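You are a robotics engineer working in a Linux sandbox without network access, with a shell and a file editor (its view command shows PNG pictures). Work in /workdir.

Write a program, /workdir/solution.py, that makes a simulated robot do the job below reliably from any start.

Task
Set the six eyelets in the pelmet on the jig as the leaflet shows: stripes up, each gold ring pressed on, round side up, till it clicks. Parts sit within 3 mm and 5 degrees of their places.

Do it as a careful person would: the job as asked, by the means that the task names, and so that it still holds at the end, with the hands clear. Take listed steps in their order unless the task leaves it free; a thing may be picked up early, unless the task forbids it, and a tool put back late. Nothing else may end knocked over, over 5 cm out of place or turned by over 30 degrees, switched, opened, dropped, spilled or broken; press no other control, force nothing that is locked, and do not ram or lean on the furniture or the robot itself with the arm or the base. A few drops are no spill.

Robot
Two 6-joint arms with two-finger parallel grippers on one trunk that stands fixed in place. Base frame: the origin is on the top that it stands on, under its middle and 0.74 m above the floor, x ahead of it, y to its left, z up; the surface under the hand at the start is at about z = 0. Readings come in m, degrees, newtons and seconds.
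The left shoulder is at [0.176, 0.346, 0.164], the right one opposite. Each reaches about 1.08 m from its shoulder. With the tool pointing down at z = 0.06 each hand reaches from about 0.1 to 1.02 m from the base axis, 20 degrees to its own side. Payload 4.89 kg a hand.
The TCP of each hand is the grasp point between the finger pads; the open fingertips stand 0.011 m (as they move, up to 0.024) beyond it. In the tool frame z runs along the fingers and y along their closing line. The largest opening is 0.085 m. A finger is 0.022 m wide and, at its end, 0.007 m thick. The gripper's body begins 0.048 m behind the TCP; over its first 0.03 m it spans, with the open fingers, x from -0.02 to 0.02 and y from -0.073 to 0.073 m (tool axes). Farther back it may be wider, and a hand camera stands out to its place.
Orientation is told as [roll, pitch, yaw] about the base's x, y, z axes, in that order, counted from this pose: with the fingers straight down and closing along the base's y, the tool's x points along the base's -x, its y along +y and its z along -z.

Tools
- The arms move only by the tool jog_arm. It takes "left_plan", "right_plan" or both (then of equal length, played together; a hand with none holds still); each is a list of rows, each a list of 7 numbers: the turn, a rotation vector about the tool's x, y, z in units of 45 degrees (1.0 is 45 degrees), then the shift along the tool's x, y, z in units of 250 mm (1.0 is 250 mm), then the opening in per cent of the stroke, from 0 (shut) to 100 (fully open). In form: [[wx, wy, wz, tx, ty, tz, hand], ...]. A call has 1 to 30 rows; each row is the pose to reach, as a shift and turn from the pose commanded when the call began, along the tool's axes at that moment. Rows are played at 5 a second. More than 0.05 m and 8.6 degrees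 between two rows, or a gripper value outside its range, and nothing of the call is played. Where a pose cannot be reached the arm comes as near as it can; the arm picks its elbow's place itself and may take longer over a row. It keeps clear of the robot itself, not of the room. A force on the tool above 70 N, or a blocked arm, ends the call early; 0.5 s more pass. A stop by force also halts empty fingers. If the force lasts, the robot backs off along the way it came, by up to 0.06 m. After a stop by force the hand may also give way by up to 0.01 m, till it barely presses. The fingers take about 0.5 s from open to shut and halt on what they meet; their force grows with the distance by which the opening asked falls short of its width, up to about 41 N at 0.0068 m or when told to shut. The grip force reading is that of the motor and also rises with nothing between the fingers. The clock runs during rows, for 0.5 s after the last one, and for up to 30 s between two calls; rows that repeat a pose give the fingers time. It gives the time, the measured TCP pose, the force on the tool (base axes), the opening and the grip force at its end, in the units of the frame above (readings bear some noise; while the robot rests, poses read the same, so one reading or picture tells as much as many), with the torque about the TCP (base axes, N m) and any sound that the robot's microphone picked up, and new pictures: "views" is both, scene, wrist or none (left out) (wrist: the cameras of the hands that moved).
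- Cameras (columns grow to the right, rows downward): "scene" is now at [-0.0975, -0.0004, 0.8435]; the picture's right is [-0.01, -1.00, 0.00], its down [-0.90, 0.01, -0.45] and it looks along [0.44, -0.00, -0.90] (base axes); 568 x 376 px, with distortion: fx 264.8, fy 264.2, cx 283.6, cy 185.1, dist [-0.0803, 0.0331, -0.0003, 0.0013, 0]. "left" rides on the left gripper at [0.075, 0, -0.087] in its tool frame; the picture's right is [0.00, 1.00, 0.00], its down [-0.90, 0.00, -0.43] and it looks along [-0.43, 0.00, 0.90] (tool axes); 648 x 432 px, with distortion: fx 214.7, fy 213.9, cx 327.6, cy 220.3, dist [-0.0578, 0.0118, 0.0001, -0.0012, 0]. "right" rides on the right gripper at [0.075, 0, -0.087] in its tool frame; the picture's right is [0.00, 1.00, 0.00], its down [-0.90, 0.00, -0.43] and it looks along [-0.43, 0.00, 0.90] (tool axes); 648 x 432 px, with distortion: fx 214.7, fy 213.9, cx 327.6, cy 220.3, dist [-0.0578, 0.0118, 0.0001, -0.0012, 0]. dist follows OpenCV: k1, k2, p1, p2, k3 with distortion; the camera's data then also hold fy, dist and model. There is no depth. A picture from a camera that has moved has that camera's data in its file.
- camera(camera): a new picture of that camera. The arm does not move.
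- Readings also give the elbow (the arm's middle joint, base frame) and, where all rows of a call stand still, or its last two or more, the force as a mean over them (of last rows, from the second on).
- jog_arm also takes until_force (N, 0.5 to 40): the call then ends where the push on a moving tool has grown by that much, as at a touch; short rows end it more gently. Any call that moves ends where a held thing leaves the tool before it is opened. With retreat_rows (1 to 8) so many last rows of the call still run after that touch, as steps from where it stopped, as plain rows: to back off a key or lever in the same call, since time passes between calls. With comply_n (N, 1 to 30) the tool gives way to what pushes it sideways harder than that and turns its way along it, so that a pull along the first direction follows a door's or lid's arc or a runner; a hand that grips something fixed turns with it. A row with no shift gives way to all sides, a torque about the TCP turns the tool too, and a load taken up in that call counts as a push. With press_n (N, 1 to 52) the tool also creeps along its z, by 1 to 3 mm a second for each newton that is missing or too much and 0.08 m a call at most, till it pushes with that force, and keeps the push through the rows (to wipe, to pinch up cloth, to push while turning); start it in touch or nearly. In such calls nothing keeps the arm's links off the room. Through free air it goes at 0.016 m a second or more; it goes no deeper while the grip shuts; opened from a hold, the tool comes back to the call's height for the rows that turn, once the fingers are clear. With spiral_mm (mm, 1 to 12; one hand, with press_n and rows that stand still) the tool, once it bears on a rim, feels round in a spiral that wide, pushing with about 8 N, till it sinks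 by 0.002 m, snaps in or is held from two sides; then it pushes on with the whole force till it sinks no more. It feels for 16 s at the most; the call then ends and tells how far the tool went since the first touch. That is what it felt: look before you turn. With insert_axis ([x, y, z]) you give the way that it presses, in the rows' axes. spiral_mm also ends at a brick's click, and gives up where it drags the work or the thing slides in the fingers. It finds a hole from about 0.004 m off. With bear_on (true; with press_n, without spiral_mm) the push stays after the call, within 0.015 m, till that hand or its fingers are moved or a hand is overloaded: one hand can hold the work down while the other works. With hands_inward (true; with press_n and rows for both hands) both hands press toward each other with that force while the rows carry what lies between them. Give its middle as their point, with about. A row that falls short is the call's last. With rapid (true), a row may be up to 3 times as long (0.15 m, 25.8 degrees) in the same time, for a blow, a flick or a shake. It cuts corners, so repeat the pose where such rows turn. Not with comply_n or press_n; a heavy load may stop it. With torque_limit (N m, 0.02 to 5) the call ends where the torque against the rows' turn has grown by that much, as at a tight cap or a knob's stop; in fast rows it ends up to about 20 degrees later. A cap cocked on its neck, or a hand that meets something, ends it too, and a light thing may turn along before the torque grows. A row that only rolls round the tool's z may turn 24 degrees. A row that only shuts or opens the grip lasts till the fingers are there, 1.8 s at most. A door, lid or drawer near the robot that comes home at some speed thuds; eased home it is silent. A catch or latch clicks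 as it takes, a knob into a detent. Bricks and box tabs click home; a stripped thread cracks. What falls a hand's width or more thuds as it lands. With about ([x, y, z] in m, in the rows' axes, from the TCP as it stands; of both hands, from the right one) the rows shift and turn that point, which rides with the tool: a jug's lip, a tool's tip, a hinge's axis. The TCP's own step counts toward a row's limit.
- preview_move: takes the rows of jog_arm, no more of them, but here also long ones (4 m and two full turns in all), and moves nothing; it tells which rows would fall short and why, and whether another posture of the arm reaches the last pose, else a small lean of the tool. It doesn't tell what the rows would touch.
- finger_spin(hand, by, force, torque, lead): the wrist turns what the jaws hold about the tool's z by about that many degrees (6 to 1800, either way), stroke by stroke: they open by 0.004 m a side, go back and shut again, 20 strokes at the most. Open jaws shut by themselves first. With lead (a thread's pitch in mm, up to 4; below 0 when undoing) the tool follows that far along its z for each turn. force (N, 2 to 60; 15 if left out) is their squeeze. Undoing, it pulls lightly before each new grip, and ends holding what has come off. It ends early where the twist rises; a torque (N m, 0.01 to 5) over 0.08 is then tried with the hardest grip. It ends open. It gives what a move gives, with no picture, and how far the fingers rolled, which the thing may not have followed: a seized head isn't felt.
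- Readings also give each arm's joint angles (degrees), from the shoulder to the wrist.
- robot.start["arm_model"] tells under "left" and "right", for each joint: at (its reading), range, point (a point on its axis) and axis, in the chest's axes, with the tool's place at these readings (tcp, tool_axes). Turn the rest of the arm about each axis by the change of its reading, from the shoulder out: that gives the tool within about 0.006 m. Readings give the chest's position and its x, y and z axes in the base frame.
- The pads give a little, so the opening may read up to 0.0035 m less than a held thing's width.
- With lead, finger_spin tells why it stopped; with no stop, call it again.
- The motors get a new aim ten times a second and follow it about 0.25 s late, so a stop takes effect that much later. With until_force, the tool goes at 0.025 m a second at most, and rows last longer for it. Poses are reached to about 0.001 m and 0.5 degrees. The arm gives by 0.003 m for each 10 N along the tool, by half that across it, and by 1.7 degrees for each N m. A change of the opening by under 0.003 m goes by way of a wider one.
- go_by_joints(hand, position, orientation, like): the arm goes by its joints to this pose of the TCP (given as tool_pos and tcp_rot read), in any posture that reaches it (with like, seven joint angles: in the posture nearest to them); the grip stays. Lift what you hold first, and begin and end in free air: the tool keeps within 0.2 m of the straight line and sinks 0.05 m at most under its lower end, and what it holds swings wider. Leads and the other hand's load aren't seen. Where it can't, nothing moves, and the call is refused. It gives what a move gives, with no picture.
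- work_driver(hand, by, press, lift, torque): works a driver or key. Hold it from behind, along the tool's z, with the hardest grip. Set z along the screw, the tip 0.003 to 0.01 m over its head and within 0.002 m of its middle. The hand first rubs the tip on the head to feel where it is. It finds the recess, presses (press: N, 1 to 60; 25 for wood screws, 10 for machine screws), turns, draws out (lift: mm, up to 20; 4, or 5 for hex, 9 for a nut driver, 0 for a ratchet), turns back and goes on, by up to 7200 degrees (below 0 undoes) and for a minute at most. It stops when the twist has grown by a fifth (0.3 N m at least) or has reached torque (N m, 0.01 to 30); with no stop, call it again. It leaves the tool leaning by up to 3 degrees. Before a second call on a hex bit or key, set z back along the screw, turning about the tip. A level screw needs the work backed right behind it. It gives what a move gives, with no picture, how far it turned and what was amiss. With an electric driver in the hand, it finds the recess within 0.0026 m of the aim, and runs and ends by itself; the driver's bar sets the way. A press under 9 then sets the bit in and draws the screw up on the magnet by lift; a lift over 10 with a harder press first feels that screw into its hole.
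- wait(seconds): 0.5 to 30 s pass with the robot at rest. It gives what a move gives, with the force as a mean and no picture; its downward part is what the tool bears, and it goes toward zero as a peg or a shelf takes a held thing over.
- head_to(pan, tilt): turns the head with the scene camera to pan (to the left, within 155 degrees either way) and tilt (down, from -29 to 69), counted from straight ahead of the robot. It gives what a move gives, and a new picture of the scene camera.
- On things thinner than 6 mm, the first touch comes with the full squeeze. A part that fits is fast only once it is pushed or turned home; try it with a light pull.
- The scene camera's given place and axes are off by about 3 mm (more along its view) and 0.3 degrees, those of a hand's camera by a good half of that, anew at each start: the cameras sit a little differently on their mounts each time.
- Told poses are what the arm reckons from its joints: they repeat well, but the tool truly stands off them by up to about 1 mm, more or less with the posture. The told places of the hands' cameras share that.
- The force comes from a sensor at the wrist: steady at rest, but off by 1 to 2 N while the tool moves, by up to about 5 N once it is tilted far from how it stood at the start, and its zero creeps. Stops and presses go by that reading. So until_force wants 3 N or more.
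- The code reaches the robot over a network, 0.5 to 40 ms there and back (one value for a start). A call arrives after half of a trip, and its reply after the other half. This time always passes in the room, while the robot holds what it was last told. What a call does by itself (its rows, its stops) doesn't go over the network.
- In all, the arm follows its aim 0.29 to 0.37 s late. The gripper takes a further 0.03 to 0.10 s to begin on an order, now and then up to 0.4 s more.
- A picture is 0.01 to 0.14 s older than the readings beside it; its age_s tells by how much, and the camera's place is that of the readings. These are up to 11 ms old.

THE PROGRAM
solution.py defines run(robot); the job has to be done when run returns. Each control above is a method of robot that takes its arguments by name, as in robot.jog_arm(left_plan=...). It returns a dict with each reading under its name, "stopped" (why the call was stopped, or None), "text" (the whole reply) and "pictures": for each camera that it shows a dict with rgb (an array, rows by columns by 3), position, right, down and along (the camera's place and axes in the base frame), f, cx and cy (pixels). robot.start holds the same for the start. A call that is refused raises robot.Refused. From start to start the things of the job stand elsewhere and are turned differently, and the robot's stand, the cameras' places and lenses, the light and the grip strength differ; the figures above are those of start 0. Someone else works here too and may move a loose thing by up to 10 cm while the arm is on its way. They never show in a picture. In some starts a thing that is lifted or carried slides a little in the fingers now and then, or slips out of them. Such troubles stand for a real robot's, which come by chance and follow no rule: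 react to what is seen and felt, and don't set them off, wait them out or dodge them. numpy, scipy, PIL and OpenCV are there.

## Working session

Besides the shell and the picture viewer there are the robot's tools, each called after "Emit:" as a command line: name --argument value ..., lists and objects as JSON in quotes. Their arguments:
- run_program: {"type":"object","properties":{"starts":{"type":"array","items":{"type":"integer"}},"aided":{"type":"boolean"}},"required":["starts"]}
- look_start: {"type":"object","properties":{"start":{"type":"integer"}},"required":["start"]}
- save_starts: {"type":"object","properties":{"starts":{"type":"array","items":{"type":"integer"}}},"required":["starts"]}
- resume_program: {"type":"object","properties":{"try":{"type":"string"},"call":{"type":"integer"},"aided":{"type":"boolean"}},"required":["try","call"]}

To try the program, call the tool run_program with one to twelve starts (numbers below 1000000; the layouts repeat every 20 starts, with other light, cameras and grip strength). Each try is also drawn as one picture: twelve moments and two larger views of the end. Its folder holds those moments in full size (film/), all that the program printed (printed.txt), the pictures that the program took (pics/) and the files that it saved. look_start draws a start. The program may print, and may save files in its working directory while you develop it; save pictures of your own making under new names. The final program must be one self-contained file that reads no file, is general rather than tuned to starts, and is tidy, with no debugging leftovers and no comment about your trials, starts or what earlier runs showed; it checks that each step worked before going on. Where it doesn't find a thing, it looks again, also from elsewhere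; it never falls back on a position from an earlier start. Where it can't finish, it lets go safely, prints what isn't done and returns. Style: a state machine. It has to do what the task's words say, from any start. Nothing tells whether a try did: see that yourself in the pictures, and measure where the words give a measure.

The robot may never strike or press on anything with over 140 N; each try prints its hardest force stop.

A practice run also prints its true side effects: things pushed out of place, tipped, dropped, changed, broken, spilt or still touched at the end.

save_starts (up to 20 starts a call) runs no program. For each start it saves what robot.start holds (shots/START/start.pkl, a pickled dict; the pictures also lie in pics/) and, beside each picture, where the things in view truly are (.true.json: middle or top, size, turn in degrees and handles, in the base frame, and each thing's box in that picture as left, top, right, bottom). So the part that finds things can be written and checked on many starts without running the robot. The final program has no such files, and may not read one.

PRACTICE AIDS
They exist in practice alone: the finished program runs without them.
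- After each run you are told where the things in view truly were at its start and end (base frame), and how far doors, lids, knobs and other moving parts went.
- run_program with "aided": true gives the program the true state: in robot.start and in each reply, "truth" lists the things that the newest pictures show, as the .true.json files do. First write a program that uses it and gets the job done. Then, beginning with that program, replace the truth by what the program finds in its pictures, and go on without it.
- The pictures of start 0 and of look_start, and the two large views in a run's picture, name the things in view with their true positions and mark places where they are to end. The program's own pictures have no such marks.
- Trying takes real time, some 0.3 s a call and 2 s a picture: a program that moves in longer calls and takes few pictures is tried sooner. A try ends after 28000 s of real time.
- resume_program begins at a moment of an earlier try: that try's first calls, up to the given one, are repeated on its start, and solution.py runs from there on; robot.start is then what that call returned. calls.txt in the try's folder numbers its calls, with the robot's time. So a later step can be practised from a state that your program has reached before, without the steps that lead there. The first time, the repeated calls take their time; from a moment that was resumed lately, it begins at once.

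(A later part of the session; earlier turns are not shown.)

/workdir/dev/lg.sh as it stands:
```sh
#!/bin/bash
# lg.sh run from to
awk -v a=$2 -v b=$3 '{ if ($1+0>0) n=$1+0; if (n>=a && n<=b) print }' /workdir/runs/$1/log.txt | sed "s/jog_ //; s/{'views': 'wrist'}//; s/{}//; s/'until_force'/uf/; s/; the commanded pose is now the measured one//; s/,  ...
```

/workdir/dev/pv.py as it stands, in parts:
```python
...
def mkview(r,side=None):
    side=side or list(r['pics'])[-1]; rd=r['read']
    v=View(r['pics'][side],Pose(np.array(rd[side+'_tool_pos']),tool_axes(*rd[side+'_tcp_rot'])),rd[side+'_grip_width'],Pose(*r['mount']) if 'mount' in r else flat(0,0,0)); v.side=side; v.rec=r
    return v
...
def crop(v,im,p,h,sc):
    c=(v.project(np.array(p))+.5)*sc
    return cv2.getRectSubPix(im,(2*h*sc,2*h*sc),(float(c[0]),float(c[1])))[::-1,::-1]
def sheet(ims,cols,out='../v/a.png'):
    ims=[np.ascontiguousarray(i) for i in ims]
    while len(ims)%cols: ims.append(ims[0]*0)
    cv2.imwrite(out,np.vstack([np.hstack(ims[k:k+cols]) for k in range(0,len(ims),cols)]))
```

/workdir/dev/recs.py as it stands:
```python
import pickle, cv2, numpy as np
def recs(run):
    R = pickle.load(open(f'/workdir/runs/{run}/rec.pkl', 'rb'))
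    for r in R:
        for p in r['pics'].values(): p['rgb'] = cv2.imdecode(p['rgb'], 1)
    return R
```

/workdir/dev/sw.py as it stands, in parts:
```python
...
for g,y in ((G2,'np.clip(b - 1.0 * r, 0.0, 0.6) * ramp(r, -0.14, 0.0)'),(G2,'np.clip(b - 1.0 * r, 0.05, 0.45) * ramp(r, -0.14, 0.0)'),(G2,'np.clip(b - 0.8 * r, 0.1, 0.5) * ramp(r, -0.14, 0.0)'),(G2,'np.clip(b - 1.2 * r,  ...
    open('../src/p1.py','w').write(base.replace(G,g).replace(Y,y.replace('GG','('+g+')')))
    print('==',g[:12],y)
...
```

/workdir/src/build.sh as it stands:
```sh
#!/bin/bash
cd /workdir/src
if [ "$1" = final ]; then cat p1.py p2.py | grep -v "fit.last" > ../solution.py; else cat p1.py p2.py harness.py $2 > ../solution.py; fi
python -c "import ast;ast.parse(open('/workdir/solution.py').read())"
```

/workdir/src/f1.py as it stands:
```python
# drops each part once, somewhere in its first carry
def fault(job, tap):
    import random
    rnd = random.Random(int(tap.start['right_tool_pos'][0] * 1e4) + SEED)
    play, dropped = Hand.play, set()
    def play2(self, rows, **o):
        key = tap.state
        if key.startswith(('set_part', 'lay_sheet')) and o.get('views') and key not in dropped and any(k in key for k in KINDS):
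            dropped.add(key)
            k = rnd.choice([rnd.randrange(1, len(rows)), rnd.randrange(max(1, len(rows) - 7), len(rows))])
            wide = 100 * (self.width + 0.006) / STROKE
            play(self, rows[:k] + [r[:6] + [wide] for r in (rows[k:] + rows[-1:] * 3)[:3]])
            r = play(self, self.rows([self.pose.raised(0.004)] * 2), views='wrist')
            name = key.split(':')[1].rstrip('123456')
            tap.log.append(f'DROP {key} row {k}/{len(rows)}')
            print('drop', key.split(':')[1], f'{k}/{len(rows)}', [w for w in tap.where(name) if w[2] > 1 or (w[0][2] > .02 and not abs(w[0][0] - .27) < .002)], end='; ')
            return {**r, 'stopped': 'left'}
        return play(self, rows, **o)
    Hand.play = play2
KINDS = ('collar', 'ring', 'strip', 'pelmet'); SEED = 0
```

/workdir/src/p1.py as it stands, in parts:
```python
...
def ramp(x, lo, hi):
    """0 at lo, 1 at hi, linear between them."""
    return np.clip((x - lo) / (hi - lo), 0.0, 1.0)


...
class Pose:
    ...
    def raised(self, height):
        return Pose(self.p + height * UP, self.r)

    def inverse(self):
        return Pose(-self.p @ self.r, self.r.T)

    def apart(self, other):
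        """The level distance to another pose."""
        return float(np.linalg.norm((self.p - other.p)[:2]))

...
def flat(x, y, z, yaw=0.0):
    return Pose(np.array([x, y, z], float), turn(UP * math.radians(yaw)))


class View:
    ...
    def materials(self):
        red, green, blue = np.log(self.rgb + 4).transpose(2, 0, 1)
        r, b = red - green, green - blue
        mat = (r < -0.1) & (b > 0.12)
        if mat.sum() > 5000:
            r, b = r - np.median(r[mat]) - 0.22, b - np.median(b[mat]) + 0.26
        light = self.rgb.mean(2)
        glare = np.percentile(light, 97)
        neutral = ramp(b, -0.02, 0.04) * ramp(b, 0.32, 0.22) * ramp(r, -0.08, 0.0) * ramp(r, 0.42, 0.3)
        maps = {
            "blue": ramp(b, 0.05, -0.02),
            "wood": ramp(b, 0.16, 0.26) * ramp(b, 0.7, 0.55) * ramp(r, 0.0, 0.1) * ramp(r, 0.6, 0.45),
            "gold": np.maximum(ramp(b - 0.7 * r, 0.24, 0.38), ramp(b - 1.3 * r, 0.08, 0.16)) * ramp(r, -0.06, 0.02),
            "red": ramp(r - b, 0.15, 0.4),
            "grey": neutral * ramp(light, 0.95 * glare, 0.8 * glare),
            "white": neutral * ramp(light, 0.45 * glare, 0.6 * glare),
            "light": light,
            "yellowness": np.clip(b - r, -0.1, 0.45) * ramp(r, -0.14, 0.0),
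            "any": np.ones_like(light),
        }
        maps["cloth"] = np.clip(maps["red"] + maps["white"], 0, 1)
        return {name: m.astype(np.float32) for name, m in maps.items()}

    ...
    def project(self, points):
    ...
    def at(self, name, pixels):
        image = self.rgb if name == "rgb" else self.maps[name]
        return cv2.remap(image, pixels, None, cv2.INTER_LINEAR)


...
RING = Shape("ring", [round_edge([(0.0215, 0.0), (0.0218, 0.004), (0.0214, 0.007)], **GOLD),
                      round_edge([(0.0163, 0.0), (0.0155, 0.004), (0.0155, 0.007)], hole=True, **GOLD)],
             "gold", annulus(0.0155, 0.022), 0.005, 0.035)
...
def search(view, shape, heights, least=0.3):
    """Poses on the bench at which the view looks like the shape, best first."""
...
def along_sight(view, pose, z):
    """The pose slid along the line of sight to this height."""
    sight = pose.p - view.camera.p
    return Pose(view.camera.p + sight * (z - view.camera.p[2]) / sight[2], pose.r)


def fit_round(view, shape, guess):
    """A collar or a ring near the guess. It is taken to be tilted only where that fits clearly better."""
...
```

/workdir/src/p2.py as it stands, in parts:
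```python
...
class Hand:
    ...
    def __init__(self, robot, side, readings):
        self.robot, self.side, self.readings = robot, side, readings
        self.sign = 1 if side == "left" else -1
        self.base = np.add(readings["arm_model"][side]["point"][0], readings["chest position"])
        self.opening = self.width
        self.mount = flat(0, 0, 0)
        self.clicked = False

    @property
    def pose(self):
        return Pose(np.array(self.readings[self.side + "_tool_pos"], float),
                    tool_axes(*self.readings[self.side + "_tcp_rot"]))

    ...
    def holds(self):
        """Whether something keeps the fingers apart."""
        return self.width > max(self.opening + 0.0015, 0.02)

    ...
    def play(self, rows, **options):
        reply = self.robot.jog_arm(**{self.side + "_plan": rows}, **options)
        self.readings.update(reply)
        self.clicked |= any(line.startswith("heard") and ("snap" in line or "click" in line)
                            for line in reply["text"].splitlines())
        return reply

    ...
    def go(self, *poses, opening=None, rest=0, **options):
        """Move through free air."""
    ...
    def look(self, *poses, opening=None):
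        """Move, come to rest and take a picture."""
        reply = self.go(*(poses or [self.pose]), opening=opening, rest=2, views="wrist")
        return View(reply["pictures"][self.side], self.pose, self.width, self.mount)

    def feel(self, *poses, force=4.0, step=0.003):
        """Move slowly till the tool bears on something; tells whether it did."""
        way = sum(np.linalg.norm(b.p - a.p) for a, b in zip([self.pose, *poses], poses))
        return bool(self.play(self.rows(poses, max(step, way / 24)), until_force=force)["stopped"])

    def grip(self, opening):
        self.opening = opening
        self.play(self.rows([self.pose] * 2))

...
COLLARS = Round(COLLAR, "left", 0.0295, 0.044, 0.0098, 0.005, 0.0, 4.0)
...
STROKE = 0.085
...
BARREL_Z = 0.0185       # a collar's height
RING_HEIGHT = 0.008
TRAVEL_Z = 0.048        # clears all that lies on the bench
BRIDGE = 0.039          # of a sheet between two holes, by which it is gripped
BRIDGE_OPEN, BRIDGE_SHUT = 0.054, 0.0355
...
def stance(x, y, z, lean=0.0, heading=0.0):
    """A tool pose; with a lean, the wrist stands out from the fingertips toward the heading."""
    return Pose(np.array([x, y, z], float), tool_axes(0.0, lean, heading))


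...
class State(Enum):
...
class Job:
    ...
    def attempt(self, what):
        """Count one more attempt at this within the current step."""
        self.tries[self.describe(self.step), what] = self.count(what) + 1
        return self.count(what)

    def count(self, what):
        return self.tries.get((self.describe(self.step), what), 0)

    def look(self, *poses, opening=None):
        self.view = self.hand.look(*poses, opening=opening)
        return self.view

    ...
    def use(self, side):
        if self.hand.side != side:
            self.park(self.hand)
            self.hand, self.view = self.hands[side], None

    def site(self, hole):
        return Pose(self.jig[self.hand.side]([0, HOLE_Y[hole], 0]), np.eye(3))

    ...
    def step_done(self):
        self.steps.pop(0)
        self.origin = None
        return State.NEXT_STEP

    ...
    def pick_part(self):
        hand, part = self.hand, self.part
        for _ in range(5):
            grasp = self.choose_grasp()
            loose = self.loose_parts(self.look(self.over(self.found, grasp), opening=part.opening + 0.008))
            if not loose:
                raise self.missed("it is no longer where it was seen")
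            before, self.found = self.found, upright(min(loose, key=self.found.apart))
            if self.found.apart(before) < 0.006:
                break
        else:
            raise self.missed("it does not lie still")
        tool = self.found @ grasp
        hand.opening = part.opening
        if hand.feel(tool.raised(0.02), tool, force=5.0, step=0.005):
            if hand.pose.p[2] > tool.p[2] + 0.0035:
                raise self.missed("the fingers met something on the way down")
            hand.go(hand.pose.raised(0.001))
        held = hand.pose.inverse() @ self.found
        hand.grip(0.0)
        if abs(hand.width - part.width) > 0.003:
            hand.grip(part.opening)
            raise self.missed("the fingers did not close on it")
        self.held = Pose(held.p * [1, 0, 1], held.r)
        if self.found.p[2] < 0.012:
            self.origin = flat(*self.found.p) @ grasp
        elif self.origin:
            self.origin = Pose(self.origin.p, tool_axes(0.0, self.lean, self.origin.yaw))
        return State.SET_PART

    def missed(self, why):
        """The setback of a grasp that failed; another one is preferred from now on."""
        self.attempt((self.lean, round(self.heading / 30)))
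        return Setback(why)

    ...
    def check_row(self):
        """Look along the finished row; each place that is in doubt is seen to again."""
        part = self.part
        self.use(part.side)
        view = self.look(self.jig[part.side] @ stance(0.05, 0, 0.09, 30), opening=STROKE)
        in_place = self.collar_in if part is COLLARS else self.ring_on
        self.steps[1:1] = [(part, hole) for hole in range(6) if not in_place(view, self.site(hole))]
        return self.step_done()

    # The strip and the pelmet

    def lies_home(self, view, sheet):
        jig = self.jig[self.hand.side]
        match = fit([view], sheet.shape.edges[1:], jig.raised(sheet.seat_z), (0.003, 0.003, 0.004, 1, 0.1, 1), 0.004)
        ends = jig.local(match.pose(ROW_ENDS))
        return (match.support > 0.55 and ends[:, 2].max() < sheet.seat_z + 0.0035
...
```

```bash
cd /workdir && dev/lg.sh 021_start1 392 404; dev/lg.sh 021_start3 345 357; dev/lg.sh 021_start2 310 345
```

```text
392 t622.2 press_ring:ring2  r [0.2682,-0.0956,0.0707] [-0.2,0.1,45.2] w0.0308 F[0.1,0.4,-0.2] g0.0 
393 t623.9 press_ring:ring2 {uf: 4.0} r [0.2685,-0.0955,0.065] [-0.2,0.1,45.2] w0.0308 F[0.0,-0.3,1.1] g0.1 
394 t624.8 press_ring:ring2  r [0.2684,-0.0957,0.0898] [-0.2,0.0,45.2] w0.0308 F[-0.3,-0.3,0.4] g0.0 
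395 t626.9 check_barrel:ring1  r [0.273,-0.163,0.0852] [0.2,30.1,29.9] w0.0597 F[0.1,-1.2,0.1] g0.1  PIC130
396 t629.3 find_part:ring1  r [0.3393,-0.3406,0.11] [0.1,30.0,0.2] w0.0597 F[0.4,-0.3,0.1] g0.1  PIC131
397 t632.5 find_part:ring1  r [0.331,0.0003,0.1396] [-0.1,30.0,-0.3] w0.0597 F[0.1,-1.5,0.2] g0.1  PIC132
398 t636.5 find_part:ring1  r [0.4608,-0.4,0.1592] [0.1,19.9,0.0] w0.0597 F[-0.2,-0.2,0.0] g0.0  PIC133
399 t638.9 find_part:ring1  r [0.3296,-0.4997,0.1303] [-0.1,30.0,-0.1] w0.0597 F[0.3,-0.9,-0.2] g0.0  PIC134
400 t642.1 find_part:ring1  r [0.2995,-0.2002,0.1211] [0.2,34.8,30.3] w0.0597 F[0.0,-0.9,-0.3] g0.0  PIC135
401 t644.5 find_part:ring1  r [0.3806,-0.1199,0.1596] [-0.2,10.2,-0.3] w0.0597 F[0.2,-1.0,0.1] g0.0  PIC136
402 t647.5 find_part:ring1  r [0.3789,0.0997,0.1591] [-0.2,9.8,0.3] w0.0597 F[-0.2,-0.5,0.1] g0.0  PIC137
403 t650.0 find_part:ring1  r [0.3002,0.1204,0.1206] [0.5,35.0,30.3] w0.0597 F[0.0,-0.5,-0.3] g0.0  PIC138
SETBACK none is in sight
404 t650.0 recover:ring1 prev  r [0.3002,0.1204,0.1206] [0.5,35.0,30.3] w0.0597 F[0.0,-0.5,-0.3] g0.0 
345 t558.1 set_part:ring2  r [0.2737,-0.0929,0.0586] [-0.1,30.2,30.0] w0.0568 F[0.2,0.9,0.7] g0.2 
346 t559.0 set_part:ring2  r [0.2731,-0.0926,0.0834] [-0.1,30.1,30.0] w0.0568 F[0.0,1.3,0.4] g0.1 
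347 t560.3 check_barrel:ring2  r [0.2726,-0.0921,0.0853] [-0.1,30.1,30.0] w0.0595 F[0.1,0.5,0.2] g0.1  PIC118
348 t561.8 check_barrel:ring1  r [0.2737,-0.1617,0.0849] [0.3,30.0,30.0] w0.0595 F[0.5,1.4,0.6] g0.1  PIC119
349 t564.2 find_part:ring1  r [0.3398,-0.3401,0.1096] [0.2,29.9,0.1] w0.0595 F[0.3,0.6,0.7] g0.0  PIC120
350 t567.4 find_part:ring1  r [0.3307,0.0002,0.1394] [-0.3,29.9,-0.4] w0.0595 F[0.7,-0.4,0.7] g0.0  PIC121
351 t571.1 find_part:ring1  r [0.4608,-0.3995,0.1595] [-0.1,20.2,0.0] w0.0595 F[0.1,0.4,0.4] g0.0  PIC122
352 t573.5 find_part:ring1  r [0.3304,-0.5004,0.1293] [0.0,29.8,0.3] w0.0595 F[0.6,0.4,0.7] g0.2  PIC123
353 t576.6 find_part:ring1  r [0.3006,-0.1996,0.1206] [0.1,35.0,29.9] w0.0595 F[-0.1,0.7,1.1] g0.0  PIC124
354 t579.1 find_part:ring1  r [0.38,-0.1202,0.1604] [0.3,10.3,0.2] w0.0595 F[0.6,-0.7,-0.2] g0.0  PIC125
355 t582.1 find_part:ring1  r [0.3809,0.1001,0.1589] [-0.1,9.9,-0.3] w0.0595 F[0.2,-0.1,0.6] g0.1  PIC126
356 t584.5 find_part:ring1  r [0.3001,0.1196,0.1205] [-0.2,34.9,30.1] w0.0595 F[0.0,1.2,1.1] g0.0  PIC127
SETBACK none is in sight
357 t584.5 recover:ring1 prev  r [0.3001,0.1196,0.1205] [-0.2,34.9,30.1] w0.0595 F[0.0,1.2,1.1] g0.0 
310 t491.4 set_part:ring1  r [0.2736,-0.1643,0.0735] [-0.2,30.2,30.1] w0.0496 F[1.0,-0.9,0.4] g0.0 
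311 t492.4 set_part:ring1  r [0.2734,-0.1641,0.078] [-0.1,30.2,30.1] w0.0 F[1.1,-1.0,-0.6] g28.6  PIC115
DROP set_part:ring1 row 7/11
SETBACK the right hand was stopped: left
312 t492.4 recover:ring1 prev  r [0.2734,-0.1641,0.078] [-0.1,30.2,30.1] w0.0 F[1.1,-1.0,-0.6] g28.6 
313 t493.5 recover:ring1  r [0.2731,-0.1649,0.1102] [-0.1,29.9,30.1] w0.0 F[1.1,-0.7,-0.6] g28.2 
314 t494.8 check_barrel:ring1  r [0.2731,-0.1629,0.0853] [-0.1,29.8,29.6] w0.0605 F[1.1,-1.2,0.3] g0.1  PIC116
315 t497.0 find_part:ring1  r [0.3411,-0.3399,0.1093] [0.1,30.3,0.3] w0.0605 F[0.3,-0.7,0.3] g0.0  PIC117
316 t497.0 pick_part:ring1 prev  r [0.3411,-0.3399,0.1093] [0.1,30.3,0.3] w0.0605 F[0.3,-0.7,0.3] g0.0 
317 t499.2 pick_part:ring1  r [0.2571,-0.2633,0.0766] [-0.3,29.9,38.2] w0.0644 F[1.4,-1.0,-0.3] g0.1  PIC118
318 t501.9 pick_part:ring1 {uf: 5.0} r [0.2536,-0.2582,0.0372] [0.2,30.1,38.9] w0.0563 F[0.5,-0.4,0.1] g0.1 
319 t502.9 pick_part:ring1  r [0.2536,-0.2573,0.0405] [0.1,30.1,38.8] w0.0064 F[1.8,-2.2,1.4] g35.5 ['stops so far: 1,the hardest at 70 N','stopped in row 1 (right hand): the force on the tool passed its limit at 70 N (the reading
320 t504.3 pick_part:ring1  r [0.2534,-0.2572,0.0404] [0.0,30.1,38.7] w0.056 F[1.1,-0.5,-0.5] g0.0 ['stops so far: 1,the hardest at 70 N']
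SETBACK the fingers did not close on it
321 t504.3 recover:ring1 prev  r [0.2534,-0.2572,0.0404] [0.0,30.1,38.7] w0.056 F[1.1,-0.5,-0.5] g0.0 
322 t505.6 recover:ring1  r [0.2533,-0.2571,0.11] [0.0,30.0,38.7] w0.056 F[0.9,-0.9,-0.1] g0.0 ['stops so far: 1,the hardest at 70 N']
323 t507.2 check_barrel:ring1  r [0.2727,-0.1637,0.0847] [0.3,30.1,30.2] w0.0599 F[1.5,-1.9,-0.1] g0.0 ['stops so far: 1,the hardest at 70 N'] PIC119
324 t509.4 find_part:ring1  r [0.3403,-0.3399,0.1103] [0.0,30.3,0.0] w0.0599 F[0.7,-0.6,0.3] g0.0 ['stops so far: 1,the hardest at 70 N'] PIC120
325 t509.4 pick_part:ring1 prev  r [0.3403,-0.3399,0.1103] [0.0,30.3,0.0] w0.0599 F[0.7,-0.6,0.3] g0.0 
326 t512.1 pick_part:ring1  r [0.2655,-0.2709,0.0765] [-0.1,30.0,50.8] w0.0641 F[1.7,-0.9,-1.0] g0.1 ['stops so far: 1,the hardest at 70 N'] PIC121
327 t514.8 pick_part:ring1 {uf: 5.0} r [0.2652,-0.2694,0.0325] [-0.1,30.0,50.7] w0.056 F[1.2,-0.6,-0.2] g0.0 ['stops so far: 1,the hardest at 70 N']
328 t516.7 pick_part:ring1  r [0.2651,-0.2694,0.0334] [-0.2,29.9,50.7] w0.0445 F[1.2,-0.6,-0.2] g36.9 ['stops so far: 1,the hardest at 70 N']
329 t518.8 set_part:ring1  r [0.2739,-0.1641,0.073] [0.0,29.8,30.0] w0.0445 F[0.8,-1.6,-0.2] g36.8 ['stops so far: 1,the hardest at 70 N'] PIC122
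330 t519.7 set_part:ring1  r [0.2758,-0.1649,0.0706] [0.0,29.8,30.0] w0.0445 F[1.2,-0.7,0.1] g36.6 ['stops so far: 1,the hardest at 70 N']
331 t520.6 set_part:ring1  r [0.2759,-0.1647,0.0688] [0.0,29.8,30.0] w0.0445 F[1.1,-0.8,-0.1] g36.8 ['stops so far: 1,the hardest at 70 N']
332 t521.4 set_part:ring1  r [0.2756,-0.1648,0.0669] [0.0,29.8,30.0] w0.0445 F[1.1,-0.5,0.0] g36.5 ['stops so far: 1,the hardest at 70 N']
333 t523.1 set_part:ring1 {uf: 8.0} r [0.2755,-0.1649,0.0603] [-0.1,29.8,30.0] w0.0445 F[1.1,-0.4,1.4] g37.1 ['stops so far: 1,the hardest at 70 N']
   FEEL set_part:ring1 [ 0.2 -0.1  1.5] held [-8.8  1.  24.9] click False
334 t524.8 set_part:ring1 {uf: 15.0} r [0.276,-0.1645,0.0583] [-0.6,30.0,29.7] w0.0445 F[1.6,0.3,0.9] g36.6 ['stops so far: 1,the hardest at 70 N']
   FEEL set_part:ring1 [ 0.7  0.1 -0.5] held [-8.8  1.  24.9] click False
335 t526.0 set_part:ring1  r [0.275,-0.1651,0.0581] [0.2,29.9,30.1] w0.056 F[1.0,-0.7,0.1] g0.0 ['stops so far: 1,the hardest at 70 N']
336 t526.9 set_part:ring1  r [0.275,-0.1647,0.0835] [0.0,29.9,30.0] w0.056 F[1.1,-0.9,-0.4] g0.0 ['stops so far: 1,the hardest at 70 N']
337 t528.2 check_barrel:ring1  r [0.2726,-0.1634,0.0844] [-0.1,29.9,29.9] w0.0599 F[1.4,-0.6,-0.1] g0.0 ['stops so far: 1,the hardest at 70 N'] PIC123
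338 t529.9 press_ring:ring1  r [0.2708,-0.1664,0.085] [0.2,0.2,44.8] w0.0311 F[0.3,-0.2,-0.3] g0.0 ['stops so far: 1,the hardest at 70 N']
339 t530.7 press_ring:ring1  r [0.2709,-0.1661,0.0776] [0.2,0.2,44.8] w0.0308 F[0.2,-0.2,0.4] g0.1 ['stops so far: 1,the hardest at 70 N']
340 t531.6 press_ring:ring1  r [0.2709,-0.1661,0.0767] [0.2,0.2,44.8] w0.0308 F[0.3,-0.2,0.4] g0.0 ['stops so far: 1,the hardest at 70 N']
341 t532.4 press_ring:ring1  r [0.271,-0.1662,0.0749] [0.2,0.2,44.8] w0.0308 F[0.1,-0.6,0.8] g0.0 ['stops so far: 1,the hardest at 70 N']
342 t534.9 press_ring:ring1 {uf: 15.0} r [0.2711,-0.1666,0.0647] [0.0,0.2,45.1] w0.0308 F[0.1,0.7,2.0] g0.0 ['heard: snap','stops so far: 1,the hardest at 70 N']
343 t535.8 press_ring:ring1  r [0.2708,-0.1666,0.0705] [0.0,0.1,45.1] w0.0311 F[0.3,0.2,-0.2] g0.0 ['stops so far: 1,the hardest at 70 N']
344 t537.5 press_ring:ring1 {uf: 4.0} r [0.2707,-0.1667,0.0646] [0.0,0.1,45.1] w0.0311 F[0.5,0.1,0.5] g0.2 ['stops so far: 1,the hardest at 70 N']
345 t538.3 press_ring:ring1  r [0.2704,-0.1667,0.0893] [0.0,0.1,45.1] w0.0311 F[-0.2,-0.3,-0.2] g0.0 ['stops so far: 1,the hardest at 70 N']
```

```bash
cd /workdir && cat runs/0{12,14,16,20,21}*/log.txt | grep -o "heard: [a-z, ]*" | sort | uniq -c; grep -n "pop" runs/*/log.txt | cut -c1-260; echo; for f in runs/0{14,16,21}*/log.txt; do grep "set_part:ring" $f | grep "until_force" | awk '{print}' | sed -E "s/.*until_force': ([0-9.]+).*r \[[^]]*, ([0-9.]+)\].*w([0-9.]+) F\[([^]]*)\].*g[0-9.]+ ?(.*)/\1 z\2 F\4 \5/" | sed -E "s/stopped in row [0-9]+ \(right hand\)//; s/; the commanded.*//" | cut -c1-90; done | grep snap | awk '{print $1, $5}' | sort | awk '{a[$1]=a[$1]" "$2} END{for(k in a) print k":"a[k]}'
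```

```text
      3 heard: pop
    119 heard: snap
runs/020_start0/log.txt:345:310 t452.4 recover:ring6 jog_ {} r [0.2767, -0.1003, 0.0862] [0.1, 29.9, 28.5] w0.0 F[-1.4, 0.0, -0.2] g33.2 ['heard: pop', 'stopped in row 11 (right hand): the held thing left the tool; the commanded pose is now the measured one']
runs/020_start2/log.txt:285:256 t399.8 set_part:ring5 jog_ {} r [0.2757, 0.1183, 0.0565] [0.5, 30.1, 30.2] w0.0563 F[0.7, -0.9, -0.3] g0.1 ['heard: pop']
runs/021_start1/log.txt:300:272 t442.4 set_part:ring6 jog_ {} r [0.273, 0.1865, 0.0572] [0.2, 29.6, 30.4] w0.0556 F[-0.1, -0.4, 0.2] g0.1 ['heard: pop']

8.0: 0.6 0.8 1.5 1.7 1.9 7.0
15.0: 0.9 10.7 7.9
```

```bash
cd /workdir/dev && cat > t6.py <<'EOF'
from pv import *
ims=[]
for run,idx,P in (('021_start1',range(130,139),[0.231,-0.252,0.011]),('021_start3',range(119,128),[0.271,-0.244,0.004]),('021_start2',(117,118),[0.251,-0.262,0.012])):
    R=recs(run); P=np.array(P)
    for i in idx:
        v=mkview(R[i])
        if v.at('clear',v.project(P[None,None]))[0,0]>0:
            G=[g for g in search(v,RING,(0.003,0.027),least=0.2) if along_sight(v,g,P[2]).apart(flat(*P))<0.02]
            G2=[g for g in search(v,RING,(0.003,0.027),least=0.45) if along_sight(v,g,P[2]).apart(flat(*P))<0.02]
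            M=[fit_round(v,RING,g) for g in G]
            print(run,i,len(G),len(G2),[((m.pose.p*1e3).round(),round(m.pose.tilt),round(m.support,2),round(m.seen,2)) for m in M])
            im=np.clip(v.rgb[...,::-1]*1.2,0,255).astype(np.uint8); im=cv2.resize(im,None,fx=3,fy=3); c=crop(v,im,P,45,3).copy(); cv2.putText(c,str(i),(4,20),0,.6,(0,255,255),2)
            g=cv2.resize((v.maps['gold']*255).astype(np.uint8),None,fx=3,fy=3); g=cv2.cvtColor(crop(v,g,P,45,3).copy(),cv2.COLOR_GRAY2BGR)
            ims.append(np.vstack([c,g]))
sheet(ims[:12],6)
EOF
python t6.py
```

```text
021_start1 130 1 1 [(array([ 231., -250.,   15.]), 0, np.float64(0.59), 1.0)]
021_start1 131 1 1 [(array([ 225., -248.,   -7.]), 0, np.float64(0.44), 1.0)]
021_start1 132 2 2 [(array([ 235., -228.,   33.]), 0, np.float64(0.46), 1.0), (array([ 235., -228.,   33.]), 0, np.float64(0.45), 1.0)]
021_start1 133 1 1 [(array([ 222., -250.,   -2.]), 0, np.float64(0.34), 1.0)]
021_start1 134 2 1 [(array([ 235., -272.,   20.]), 0, np.float64(0.26), 1.0), (array([ 241., -289.,   34.]), 0, np.float64(0.25), 1.0)]
021_start1 135 1 1 [(array([ 229., -253.,    7.]), 0, np.float64(0.56), 1.0)]
021_start1 136 1 1 [(array([ 240., -240.,   32.]), 0, np.float64(0.54), 1.0)]
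021_start1 137 2 0 [(array([ 239., -216.,   37.]), 0, np.float64(0.26), 0.32), (array([ 239., -216.,   36.]), 0, np.float64(0.32), 0.32)]
021_start1 138 2 2 [(array([ 235., -242.,   18.]), 0, np.float64(0.49), 1.0), (array([ 232., -222.,   30.]), 0, np.float64(0.44), 1.0)]
021_start3 119 1 1 [(array([ 270., -241.,    5.]), 0, np.float64(0.46), 1.0)]
021_start3 120 1 1 [(array([ 269., -244.,    2.]), 0, np.float64(0.48), 1.0)]
021_start3 121 2 1 [(array([ 273., -226.,   26.]), 0, np.float64(0.32), 1.0), (array([ 271., -238.,    6.]), 0, np.float64(0.28), 1.0)]
021_start3 122 1 1 [(array([ 277., -250.,   13.]), 0, np.float64(0.58), 1.0)]
021_start3 123 2 2 [(array([ 271., -252.,   10.]), 0, np.float64(0.54), 1.0), (array([ 271., -252.,   10.]), 0, np.float64(0.55), 1.0)]
021_start3 124 1 1 [(array([ 272., -240.,   17.]), 0, np.float64(0.44), 1.0)]
021_start3 125 1 1 [(array([ 271., -243.,    4.]), 0, np.float64(0.39), 1.0)]
021_start3 126 2 0 [(array([ 277., -196.,   33.]), 0, np.float64(0.23), 1.0), (array([ 277., -195.,   33.]), 0, np.float64(0.23), 1.0)]
021_start3 127 3 0 [(array([ 272., -211.,   20.]), 0, np.float64(0.27), 1.0), (array([ 275., -220.,   36.]), 0, np.float64(0.22), 1.0), (array([ 272., -209.,   21.]), 0, np.float64(0.27), 1.0)]
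021_start2 117 1 1 [(array([ 254., -265.,   18.]), 0, np.float64(0.7), 1.0)]
021_start2 118 1 1 [(array([ 250., -261.,   11.]), 0, np.float64(0.68), 1.0)]
```

View /workdir/v/a.png

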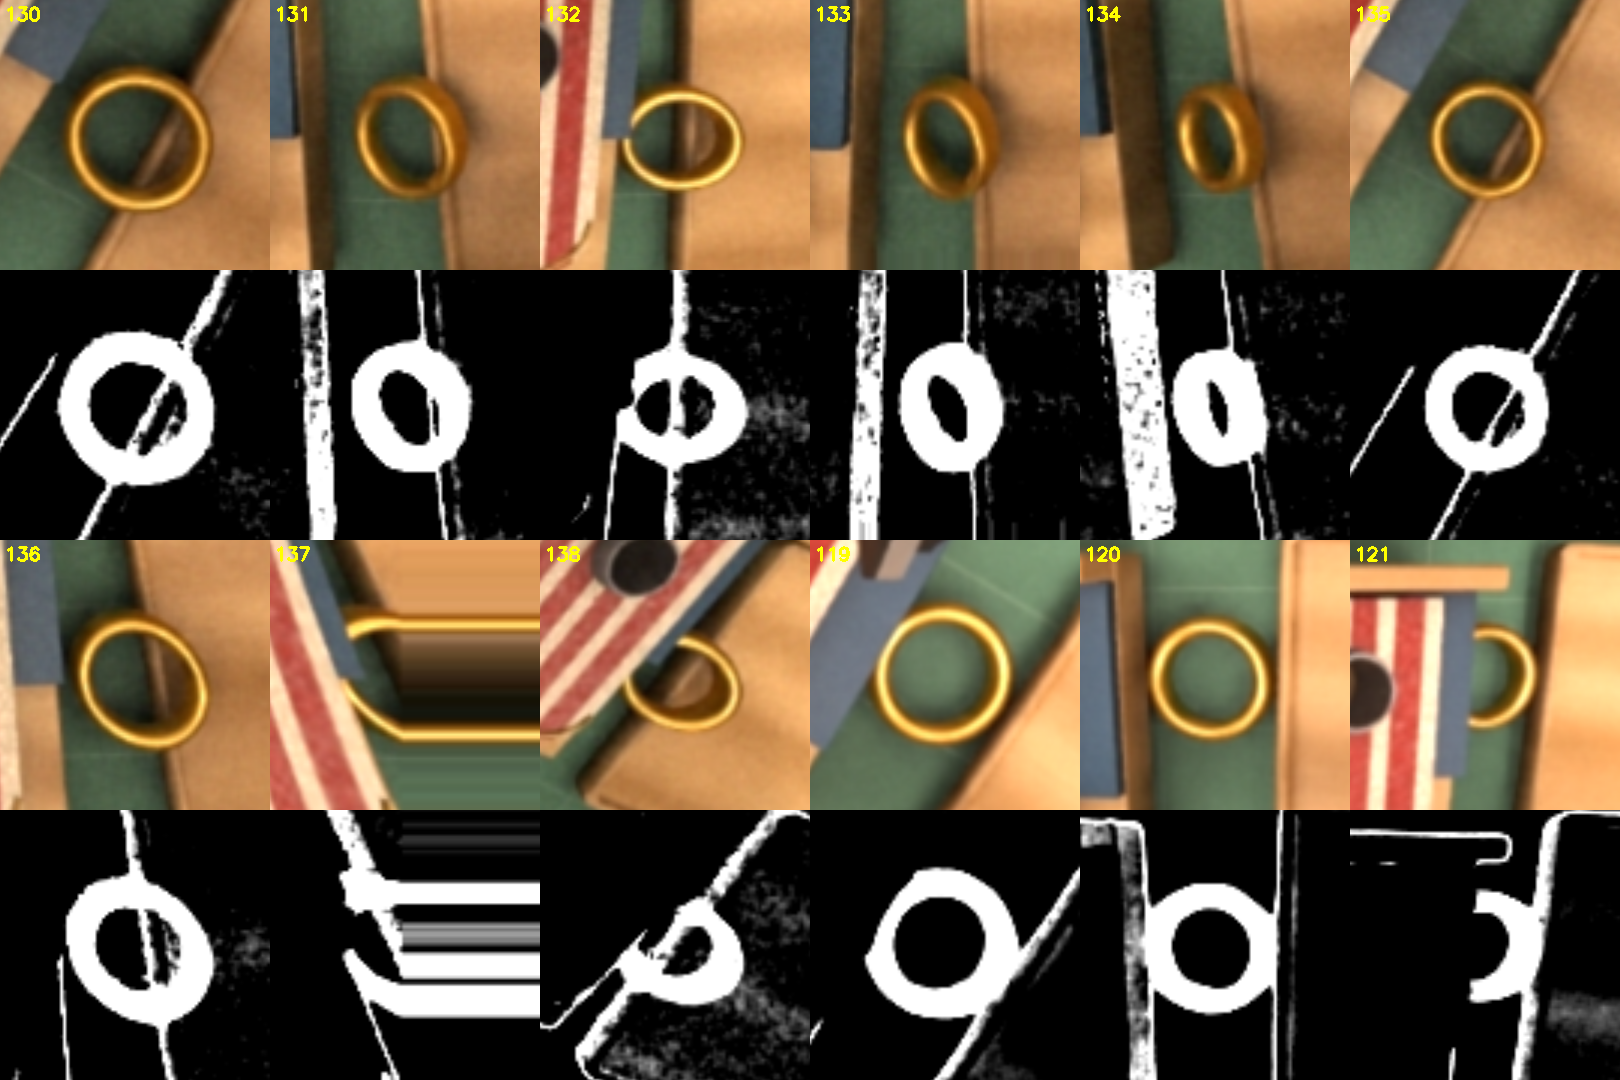

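```bash
cd /workdir/dev && cat > t7.py <<'EOF'
from pv import *
import p1
def logs(v):
    red, green, blue = np.log(v.rgb + 4).transpose(2, 0, 1)
    r, b = red - green, green - blue
    mat = (r < -0.1) & (b > 0.12)
    if mat.sum() > 5000: r, b = r - np.median(r[mat]) - 0.22, b - np.median(b[mat]) + 0.26
    return r,b
R=recs('021_start3'); v=mkview(R[120]); r,b=logs(v)
P=np.array([0.271,-0.244,0.004])
rad=np.arange(0.010,0.028,0.0008)
for a in (0,180):
    pts=P+np.outer(rad,[np.cos(np.radians(a)),np.sin(np.radians(a)),0]); px=v.project(pts[None])
    print('rad',(rad*1e3).round(1)); 
    for n,m in (('r',r),('b',b),('light',v.maps['light']),('yel',v.maps['yellowness']),('gold',v.maps['gold'])): print(n,cv2.remap(m.astype(np.float32),px,None,cv2.INTER_LINEAR)[0])
print(np.percentile(v.maps['light'],97))
R=recs('021_start1'); i=[k for k,x in enumerate(R) if x['n']==254][0]; v=mkview(R[i]); r,b=logs(v)
P=np.array([0.27,-0.297,0.009])
for a in (180,):
    pts=P+np.outer(rad,[np.cos(np.radians(a)),np.sin(np.radians(a)),0]); px=v.project(pts[None])
    for n,m in (('r',r),('b',b),('light',v.maps['light']),('yel',v.maps['yellowness']),('gold',v.maps['gold'])): print(n,cv2.remap(m.astype(np.float32),px,None,cv2.INTER_LINEAR)[0])
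print(np.percentile(v.maps['light'],97))
EOF
python t7.py
```

```text
rad [10.  10.8 11.6 12.4 13.2 14.  14.8 15.6 16.4 17.2 18.  18.8 19.6 20.4 21.2 22.  22.8 23.6 24.4 25.2 26.  26.8 27.6]
r [-0.18 -0.17 -0.13 -0.07  0.03  0.16  0.25  0.23  0.18  0.16  0.23  0.28  0.28  0.21  0.08 -0.03 -0.11 -0.15 -0.17 -0.18 -0.18 -0.19 -0.19]
b [0.23 0.23 0.25 0.31 0.45 0.67 0.86 0.72 0.59 0.55 0.69 0.87 0.92 0.83 0.56 0.4  0.3  0.25 0.23 0.23 0.24 0.26 0.27]
light [ 87.37  85.98  84.52  82.1   78.27  75.59  86.82 127.63 163.02 178.37 144.4  111.03  85.87  72.41  69.11  73.33  76.58  79.11  81.36  83.2   85.59  87.99  90.18]
yel [0.   0.   0.03 0.2  0.36 0.45 0.45 0.43 0.4  0.39 0.44 0.45 0.45 0.45 0.45 0.27 0.1  0.   0.   0.   0.   0.   0.  ]
gold [0.   0.   0.   0.25 0.61 1.   1.   1.   1.   1.   1.   1.   1.   1.   1.   0.25 0.   0.   0.   0.   0.   0.   0.  ]
rad [10.  10.8 11.6 12.4 13.2 14.  14.8 15.6 16.4 17.2 18.  18.8 19.6 20.4 21.2 22.  22.8 23.6 24.4 25.2 26.  26.8 27.6]
r [-0.17 -0.17 -0.17 -0.16 -0.15 -0.12 -0.06  0.05  0.17  0.28  0.34  0.31  0.28  0.27  0.28  0.29  0.25  0.14 -0.01 -0.1  -0.15 -0.18 -0.19]
b [0.24 0.24 0.24 0.24 0.25 0.28 0.35 0.57 0.84 1.12 1.24 0.96 0.78 0.71 0.75 0.84 0.79 0.61 0.41 0.3  0.26 0.25 0.25]
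light [ 77.76  74.25  70.07  67.39  65.6   63.47  59.68  53.72  53.08  58.76  73.4  110.5  140.66 157.2  141.89 109.43  84.69  73.27  74.28  75.92  77.04  77.08  77.29]
yel [0.   0.   0.   0.   0.01 0.06 0.22 0.39 0.45 0.45 0.45 0.45 0.44 0.44 0.45 0.45 0.45 0.43 0.31 0.12 0.   0.   0.  ]
gold [0.   0.   0.   0.   0.   0.   0.   0.72 1.   1.   1.   1.   1.   1.   1.   1.   1.   0.93 0.36 0.1  0.   0.   0.  ]
189.7641
r [0.34 0.34 0.34 0.34 0.34 0.33 0.36 0.41 0.49 0.57 0.52 0.39 0.31 0.32 0.44 0.56 0.47 0.37 0.34 0.34 0.34 0.33 0.33]
b [0.38 0.37 0.35 0.34 0.35 0.35 0.36 0.45 0.79 1.44 1.48 0.98 0.73 0.78 1.21 1.52 0.8  0.48 0.4  0.4  0.4  0.38 0.37]
light [ 94.48  91.86  88.33  83.68  76.45  70.37  66.47  63.    56.98  52.72  69.49 111.08 146.73 139.82  89.74  60.08  78.55  99.88 108.31 108.66 110.07 113.82 116.81]
yel [ 0.03  0.03  0.01 -0.01  0.01  0.02  0.    0.03  0.25  0.45  0.45  0.45  0.41  0.41  0.45  0.45  0.25  0.1   0.06  0.05  0.05  0.04  0.03]
gold [0.   0.   0.   0.   0.   0.   0.   0.01 0.54 1.   1.   1.   1.   1.   1.   1.   0.72 0.12 0.   0.   0.   0.   0.  ]
146.07077
```

```bash
cd /workdir && python - <<'EOF'
s=open('src/p1.py').read()
s=s.replace('''            "yellowness": np.clip(b - r, -0.1, 0.45) * ramp(r, -0.14, 0.0),
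''','''            "yellowness": np.clip(b - r, -0.1, 0.45) * ramp(r + 0.3 * ramp(light, 0.5 * glare, 0.8 * glare), -0.03, 0.28),
''')
open('src/p1.py','w').write(s)
EOF
cd dev && python t6.py && python ev.py 016 021 | cut -c1-300
```

```text
021_start1 130 1 1 [(array([ 231., -250.,   15.]), 0, np.float64(0.67), 1.0)]
021_start1 131 1 1 [(array([ 230., -254.,    8.]), 17, np.float64(0.83), 1.0)]
021_start1 132 2 2 [(array([ 228., -260.,    5.]), 0, np.float64(0.43), 1.0), (array([ 228., -260.,    5.]), 0, np.float64(0.43), 1.0)]
021_start1 133 1 1 [(array([ 230., -257.,    6.]), 0, np.float64(0.43), 1.0)]
021_start1 134 2 1 [(array([ 236., -275.,   21.]), 0, np.float64(0.34), 1.0), (array([ 231., -258.,    6.]), 0, np.float64(0.34), 1.0)]
021_start1 135 1 1 [(array([ 230., -252.,   14.]), 38, np.float64(0.81), 1.0)]
021_start1 136 1 1 [(array([ 232., -251.,    9.]), 0, np.float64(0.55), 1.0)]
021_start1 137 2 0 [(array([ 229., -255.,    6.]), 0, np.float64(0.33), 0.45), (array([ 229., -255.,    6.]), 0, np.float64(0.3), 0.45)]
021_start1 138 2 2 [(array([ 234., -243.,   18.]), 0, np.float64(0.53), 1.0), (array([ 228., -268.,    2.]), 0, np.float64(0.47), 1.0)]
021_start3 119 1 1 [(array([ 270., -242.,    1.]), 0, np.float64(0.75), 1.0)]
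021_start3 120 1 1 [(array([ 271., -245.,    6.]), 0, np.float64(0.88), 1.0)]
021_start3 121 2 1 [(array([ 270., -246.,   -3.]), 0, np.float64(0.54), 1.0), (array([ 270., -246.,   -2.]), 0, np.float64(0.56), 1.0)]
021_start3 122 1 1 [(array([ 272., -245.,    5.]), 0, np.float64(0.9), 1.0)]
021_start3 123 2 2 [(array([ 269., -239.,   -2.]), 4, np.float64(0.88), 1.0), (array([ 269., -239.,   -2.]), 4, np.float64(0.88), 1.0)]
021_start3 124 1 1 [(array([ 271., -242.,    0.]), 0, np.float64(0.9), 1.0)]
021_start3 125 1 1 [(array([ 270., -243.,    1.]), 0, np.float64(0.73), 1.0)]
021_start3 126 2 0 [(array([ 272., -241.,    2.]), 0, np.float64(0.29), 1.0), (array([ 272., -239.,    3.]), 0, np.float64(0.28), 1.0)]
021_start3 127 3 0 [(array([ 271., -240.,    3.]), 0, np.float64(0.28), 1.0), (array([ 271., -240.,   24.]), 0, np.float64(0.19), 1.0), (array([ 271., -238.,    4.]), 0, np.float64(0.29), 1.0)]
021_start2 117 1 1 [(array([ 253., -264.,   13.]), 0, np.float64(0.76), 1.0)]
021_start2 118 1 1 [(array([ 251., -262.,   10.]), 0, np.float64(0.79), 1.0)]
FALSE collar [('016_start14', 17, [269.0, 323.0, 6.0])]
collar target 108 missed 1 mean [-0.   -0.22 -0.07] sd [0.71 0.96 0.49] max [1.53 5.45 1.96] tilt>3.5: 0 max 1.0
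   missed [('021_start0', 55)]
   worst [('021_start1', 41, [-0.6, -5.4, 2.0], 39.0), ('021_start1', 24, [-0.3, -4.2, 1.5], 30.2), ('021_start3', 52, [-0.5, 2.1, 0.4], 7.6)]
collar loose 487 missed 2 mean [-0.6   0.18 -0.39] sd [1.05 1.   1.18] max [5.82 7.22 5.  ] tilt>3.5: 1 max 3.8
   missed [('016_start17', 23), ('021_start0', 15)]
collar seated 65 missed 36 mean [-0.31  0.37  0.68] sd [0.7  1.37 1.03] max [1.33 4.43 2.95] tilt>3.5: 0 max 0.9
FALSE ring [('021_start3', 132, [269.0, -241.0, 0.0])]
ring target 98 missed 0 mean [-0.07 -0.16 -0.35] sd [0.72 0.66 0.73] max [1.67 1.74 2.39] tilt>3.5: 15 max 10.0
   missed []
   worst [('021_start1', 127, [-0.1, -0.1, -2.4], 0.0), ('021_start2', 84, [-0.3, -0.1, -2.2], 0.0), ('021_start0', 116, [-0.4, 0.2, -2.2], 0.0)]
ring loose 588 missed 68 mean [ 0.11 -0.06  0.55] sd [0.87 1.19 1.56] max [ 3.   12.71 10.38] tilt>3.5: 16 max 39.0
   missed [('016_start11', 73), ('016_start13', 69), ('016_start16', 58), ('016_start16', 63), ('016_start16', 73), ('021_start0', 96), ('021_start0', 100), ('021_start1', 94), ('021_start1', 94), ('021_start1', 119)]
ring seated 349 missed 1 mean [-1.42  1.23 -3.28] sd [0.75 2.66 0.94] max [4.78 7.96 6.15] tilt>3.5: 13 max 10.0
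```

```bash
cd /workdir && python - <<'EOF'
s=open('src/p1.py').read()
s=s.replace('''        neutral = ramp(b, -0.02''','''        warm = ramp(r + 0.3 * ramp(light, 0.5 * glare, 0.8 * glare), -0.03, 0.28)
        neutral = ramp(b, -0.02''')
s=s.replace('''np.clip(b - r, -0.1, 0.45) * ramp(r + 0.3 * ramp(light, 0.5 * glare, 0.8 * glare), -0.03, 0.28),''','''np.clip(b - r, -0.1, 0.45) * warm,''')
open('src/p1.py','w').write(s)
s=open('src/p2.py').read()
def rep(a,b):
    global s
    assert s.count(a)==1,(s.count(a),a)
    s=s.replace(a,b)
rep('''        self.clicked = False

    @property''','''        self.clicked = False    # a ring was heard to snap on
        self.popped = False     # one was heard to come off

    @property''')
rep('''return self.width > max(self.opening + 0.0015, 0.02)''','''return self.width > self.opening + 0.0015''')
rep('''        self.clicked |= any(line.startswith("heard") and ("snap" in line or "click" in line)
                            for line in reply["text"].splitlines())
''','''        heard = " ".join(line for line in reply["text"].splitlines() if line.startswith("heard"))
        self.clicked = (self.clicked or "snap" in heard or "click" in heard) and "pop" not in heard
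        self.popped |= "pop" in heard
''')
rep('''        hand.opening = part.opening
        if hand.feel(tool.raised(0.02), tool, force=5.0, step=0.005):
            if hand.pose.p[2] > tool.p[2] + 0.0035:
                raise self.missed("the fingers met something on the way down")
            hand.go(hand.pose.raised(0.001))
        held = hand.pose.inverse() @ self.found
        hand.grip(0.0)
        if abs(hand.width - part.width) > 0.003:
            hand.grip(part.opening)
''','''        hand.opening = part.opening
        deeper = 0.004 * min(self.count("empty"), 3)
        if hand.feel(tool.raised(0.02), tool.raised(-deeper), force=5.0, step=0.005):
            if hand.pose.p[2] > tool.p[2] + 0.0035:
                raise self.missed("the fingers met something on the way down")
            hand.go(hand.pose.raised(0.001))
            self.found = self.found.raised(min(0.0, hand.pose.p[2] - tool.p[2]))
        held = hand.pose.inverse() @ self.found
        hand.grip(part.width - SQUEEZE)
        if abs(hand.width - part.width) > 0.003:
            hand.grip(part.opening)
            self.attempt("empty")
''')
rep('''RING_HEIGHT = 0.008
''','''RING_HEIGHT = 0.008
SQUEEZE = 0.011         # closing by so much more than a part's width gives the full grip
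''')
rep('''        """Look along the finished row; each place that is in doubt is seen to again."""
        part = self.part
        self.use(part.side)
        view = self.look(self.jig[part.side] @ stance(0.05, 0, 0.09, 30), opening=STROKE)
        in_place = self.collar_in if part is COLLARS else self.ring_on
        self.steps[1:1] = [(part, hole) for hole in range(6) if not in_place(view, self.site(hole))]
        return self.step_done()
''','''        """Look along the finished row; each place that is in doubt is seen to again."""
        part = self.part
        self.use(part.side)
        view = self.look(self.jig[part.side] @ stance(0.05, 0, 0.09, 30), opening=STROKE)
        in_place = self.collar_in if part is COLLARS else self.ring_on
        doubts = [(part, hole) for hole in range(6) if self.hand.popped or not in_place(view, self.site(hole))]
        if self.hand.popped:
            self.hand.popped = False
            self.pressed.clear()
            self.steps[:0] = doubts
            return State.NEXT_STEP
        self.steps[1:1] = doubts
        return self.step_done()
''')
open('src/p2.py','w').write(s)
EOF
sed -i 's/SEED = 0/SEED = 0/' src/f1.py; src/build.sh dev; grep -n "def check_row" -A16 solution.py
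```

```text
914:    def check_row(self):
915-        """Look along the finished row; each place that is in doubt is seen to again."""
916-        part = self.part
917-        self.use(part.side)
918-        view = self.look(self.jig[part.side] @ stance(0.05, 0, 0.09, 30), opening=STROKE)
919-        in_place = self.collar_in if part is COLLARS else self.ring_on
920-        doubts = [(part, hole) for hole in range(6) if self.hand.popped or not in_place(view, self.site(hole))]
921-        if self.hand.popped:
922-            self.hand.popped = False
923-            self.pressed.clear()
924-            self.steps[:0] = doubts
925-            return State.NEXT_STEP
926-        self.steps[1:1] = doubts
927-        return self.step_done()
928-
929-    # The strip and the pelmet
930-
```

```bash
cd /workdir && python - <<'EOF'
s=open('src/p2.py').read()
a=s.index('    def check_row(self):'); b=s.index('    # The strip and the pelmet')
s=s[:a]+'''    def check_row(self):
        """Look along the finished row; each place that is in doubt is seen to again, and after a pop all of them."""
        part = self.part
        self.use(part.side)
        if self.hand.popped:
            self.hand.popped = False
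            self.pressed.clear()
            self.steps[:0] = [(part, hole) for hole in range(6)]
            return State.NEXT_STEP
        view = self.look(self.jig[part.side] @ stance(0.05, 0, 0.09, 30), opening=STROKE)
        in_place = self.collar_in if part is COLLARS else self.ring_on
        self.steps[1:1] = [(part, hole) for hole in range(6) if not in_place(view, self.site(hole))]
        return self.step_done()

'''+s[b:]
open('src/p2.py','w').write(s)
EOF
src/build.sh dev
```

```text
(no output)
```

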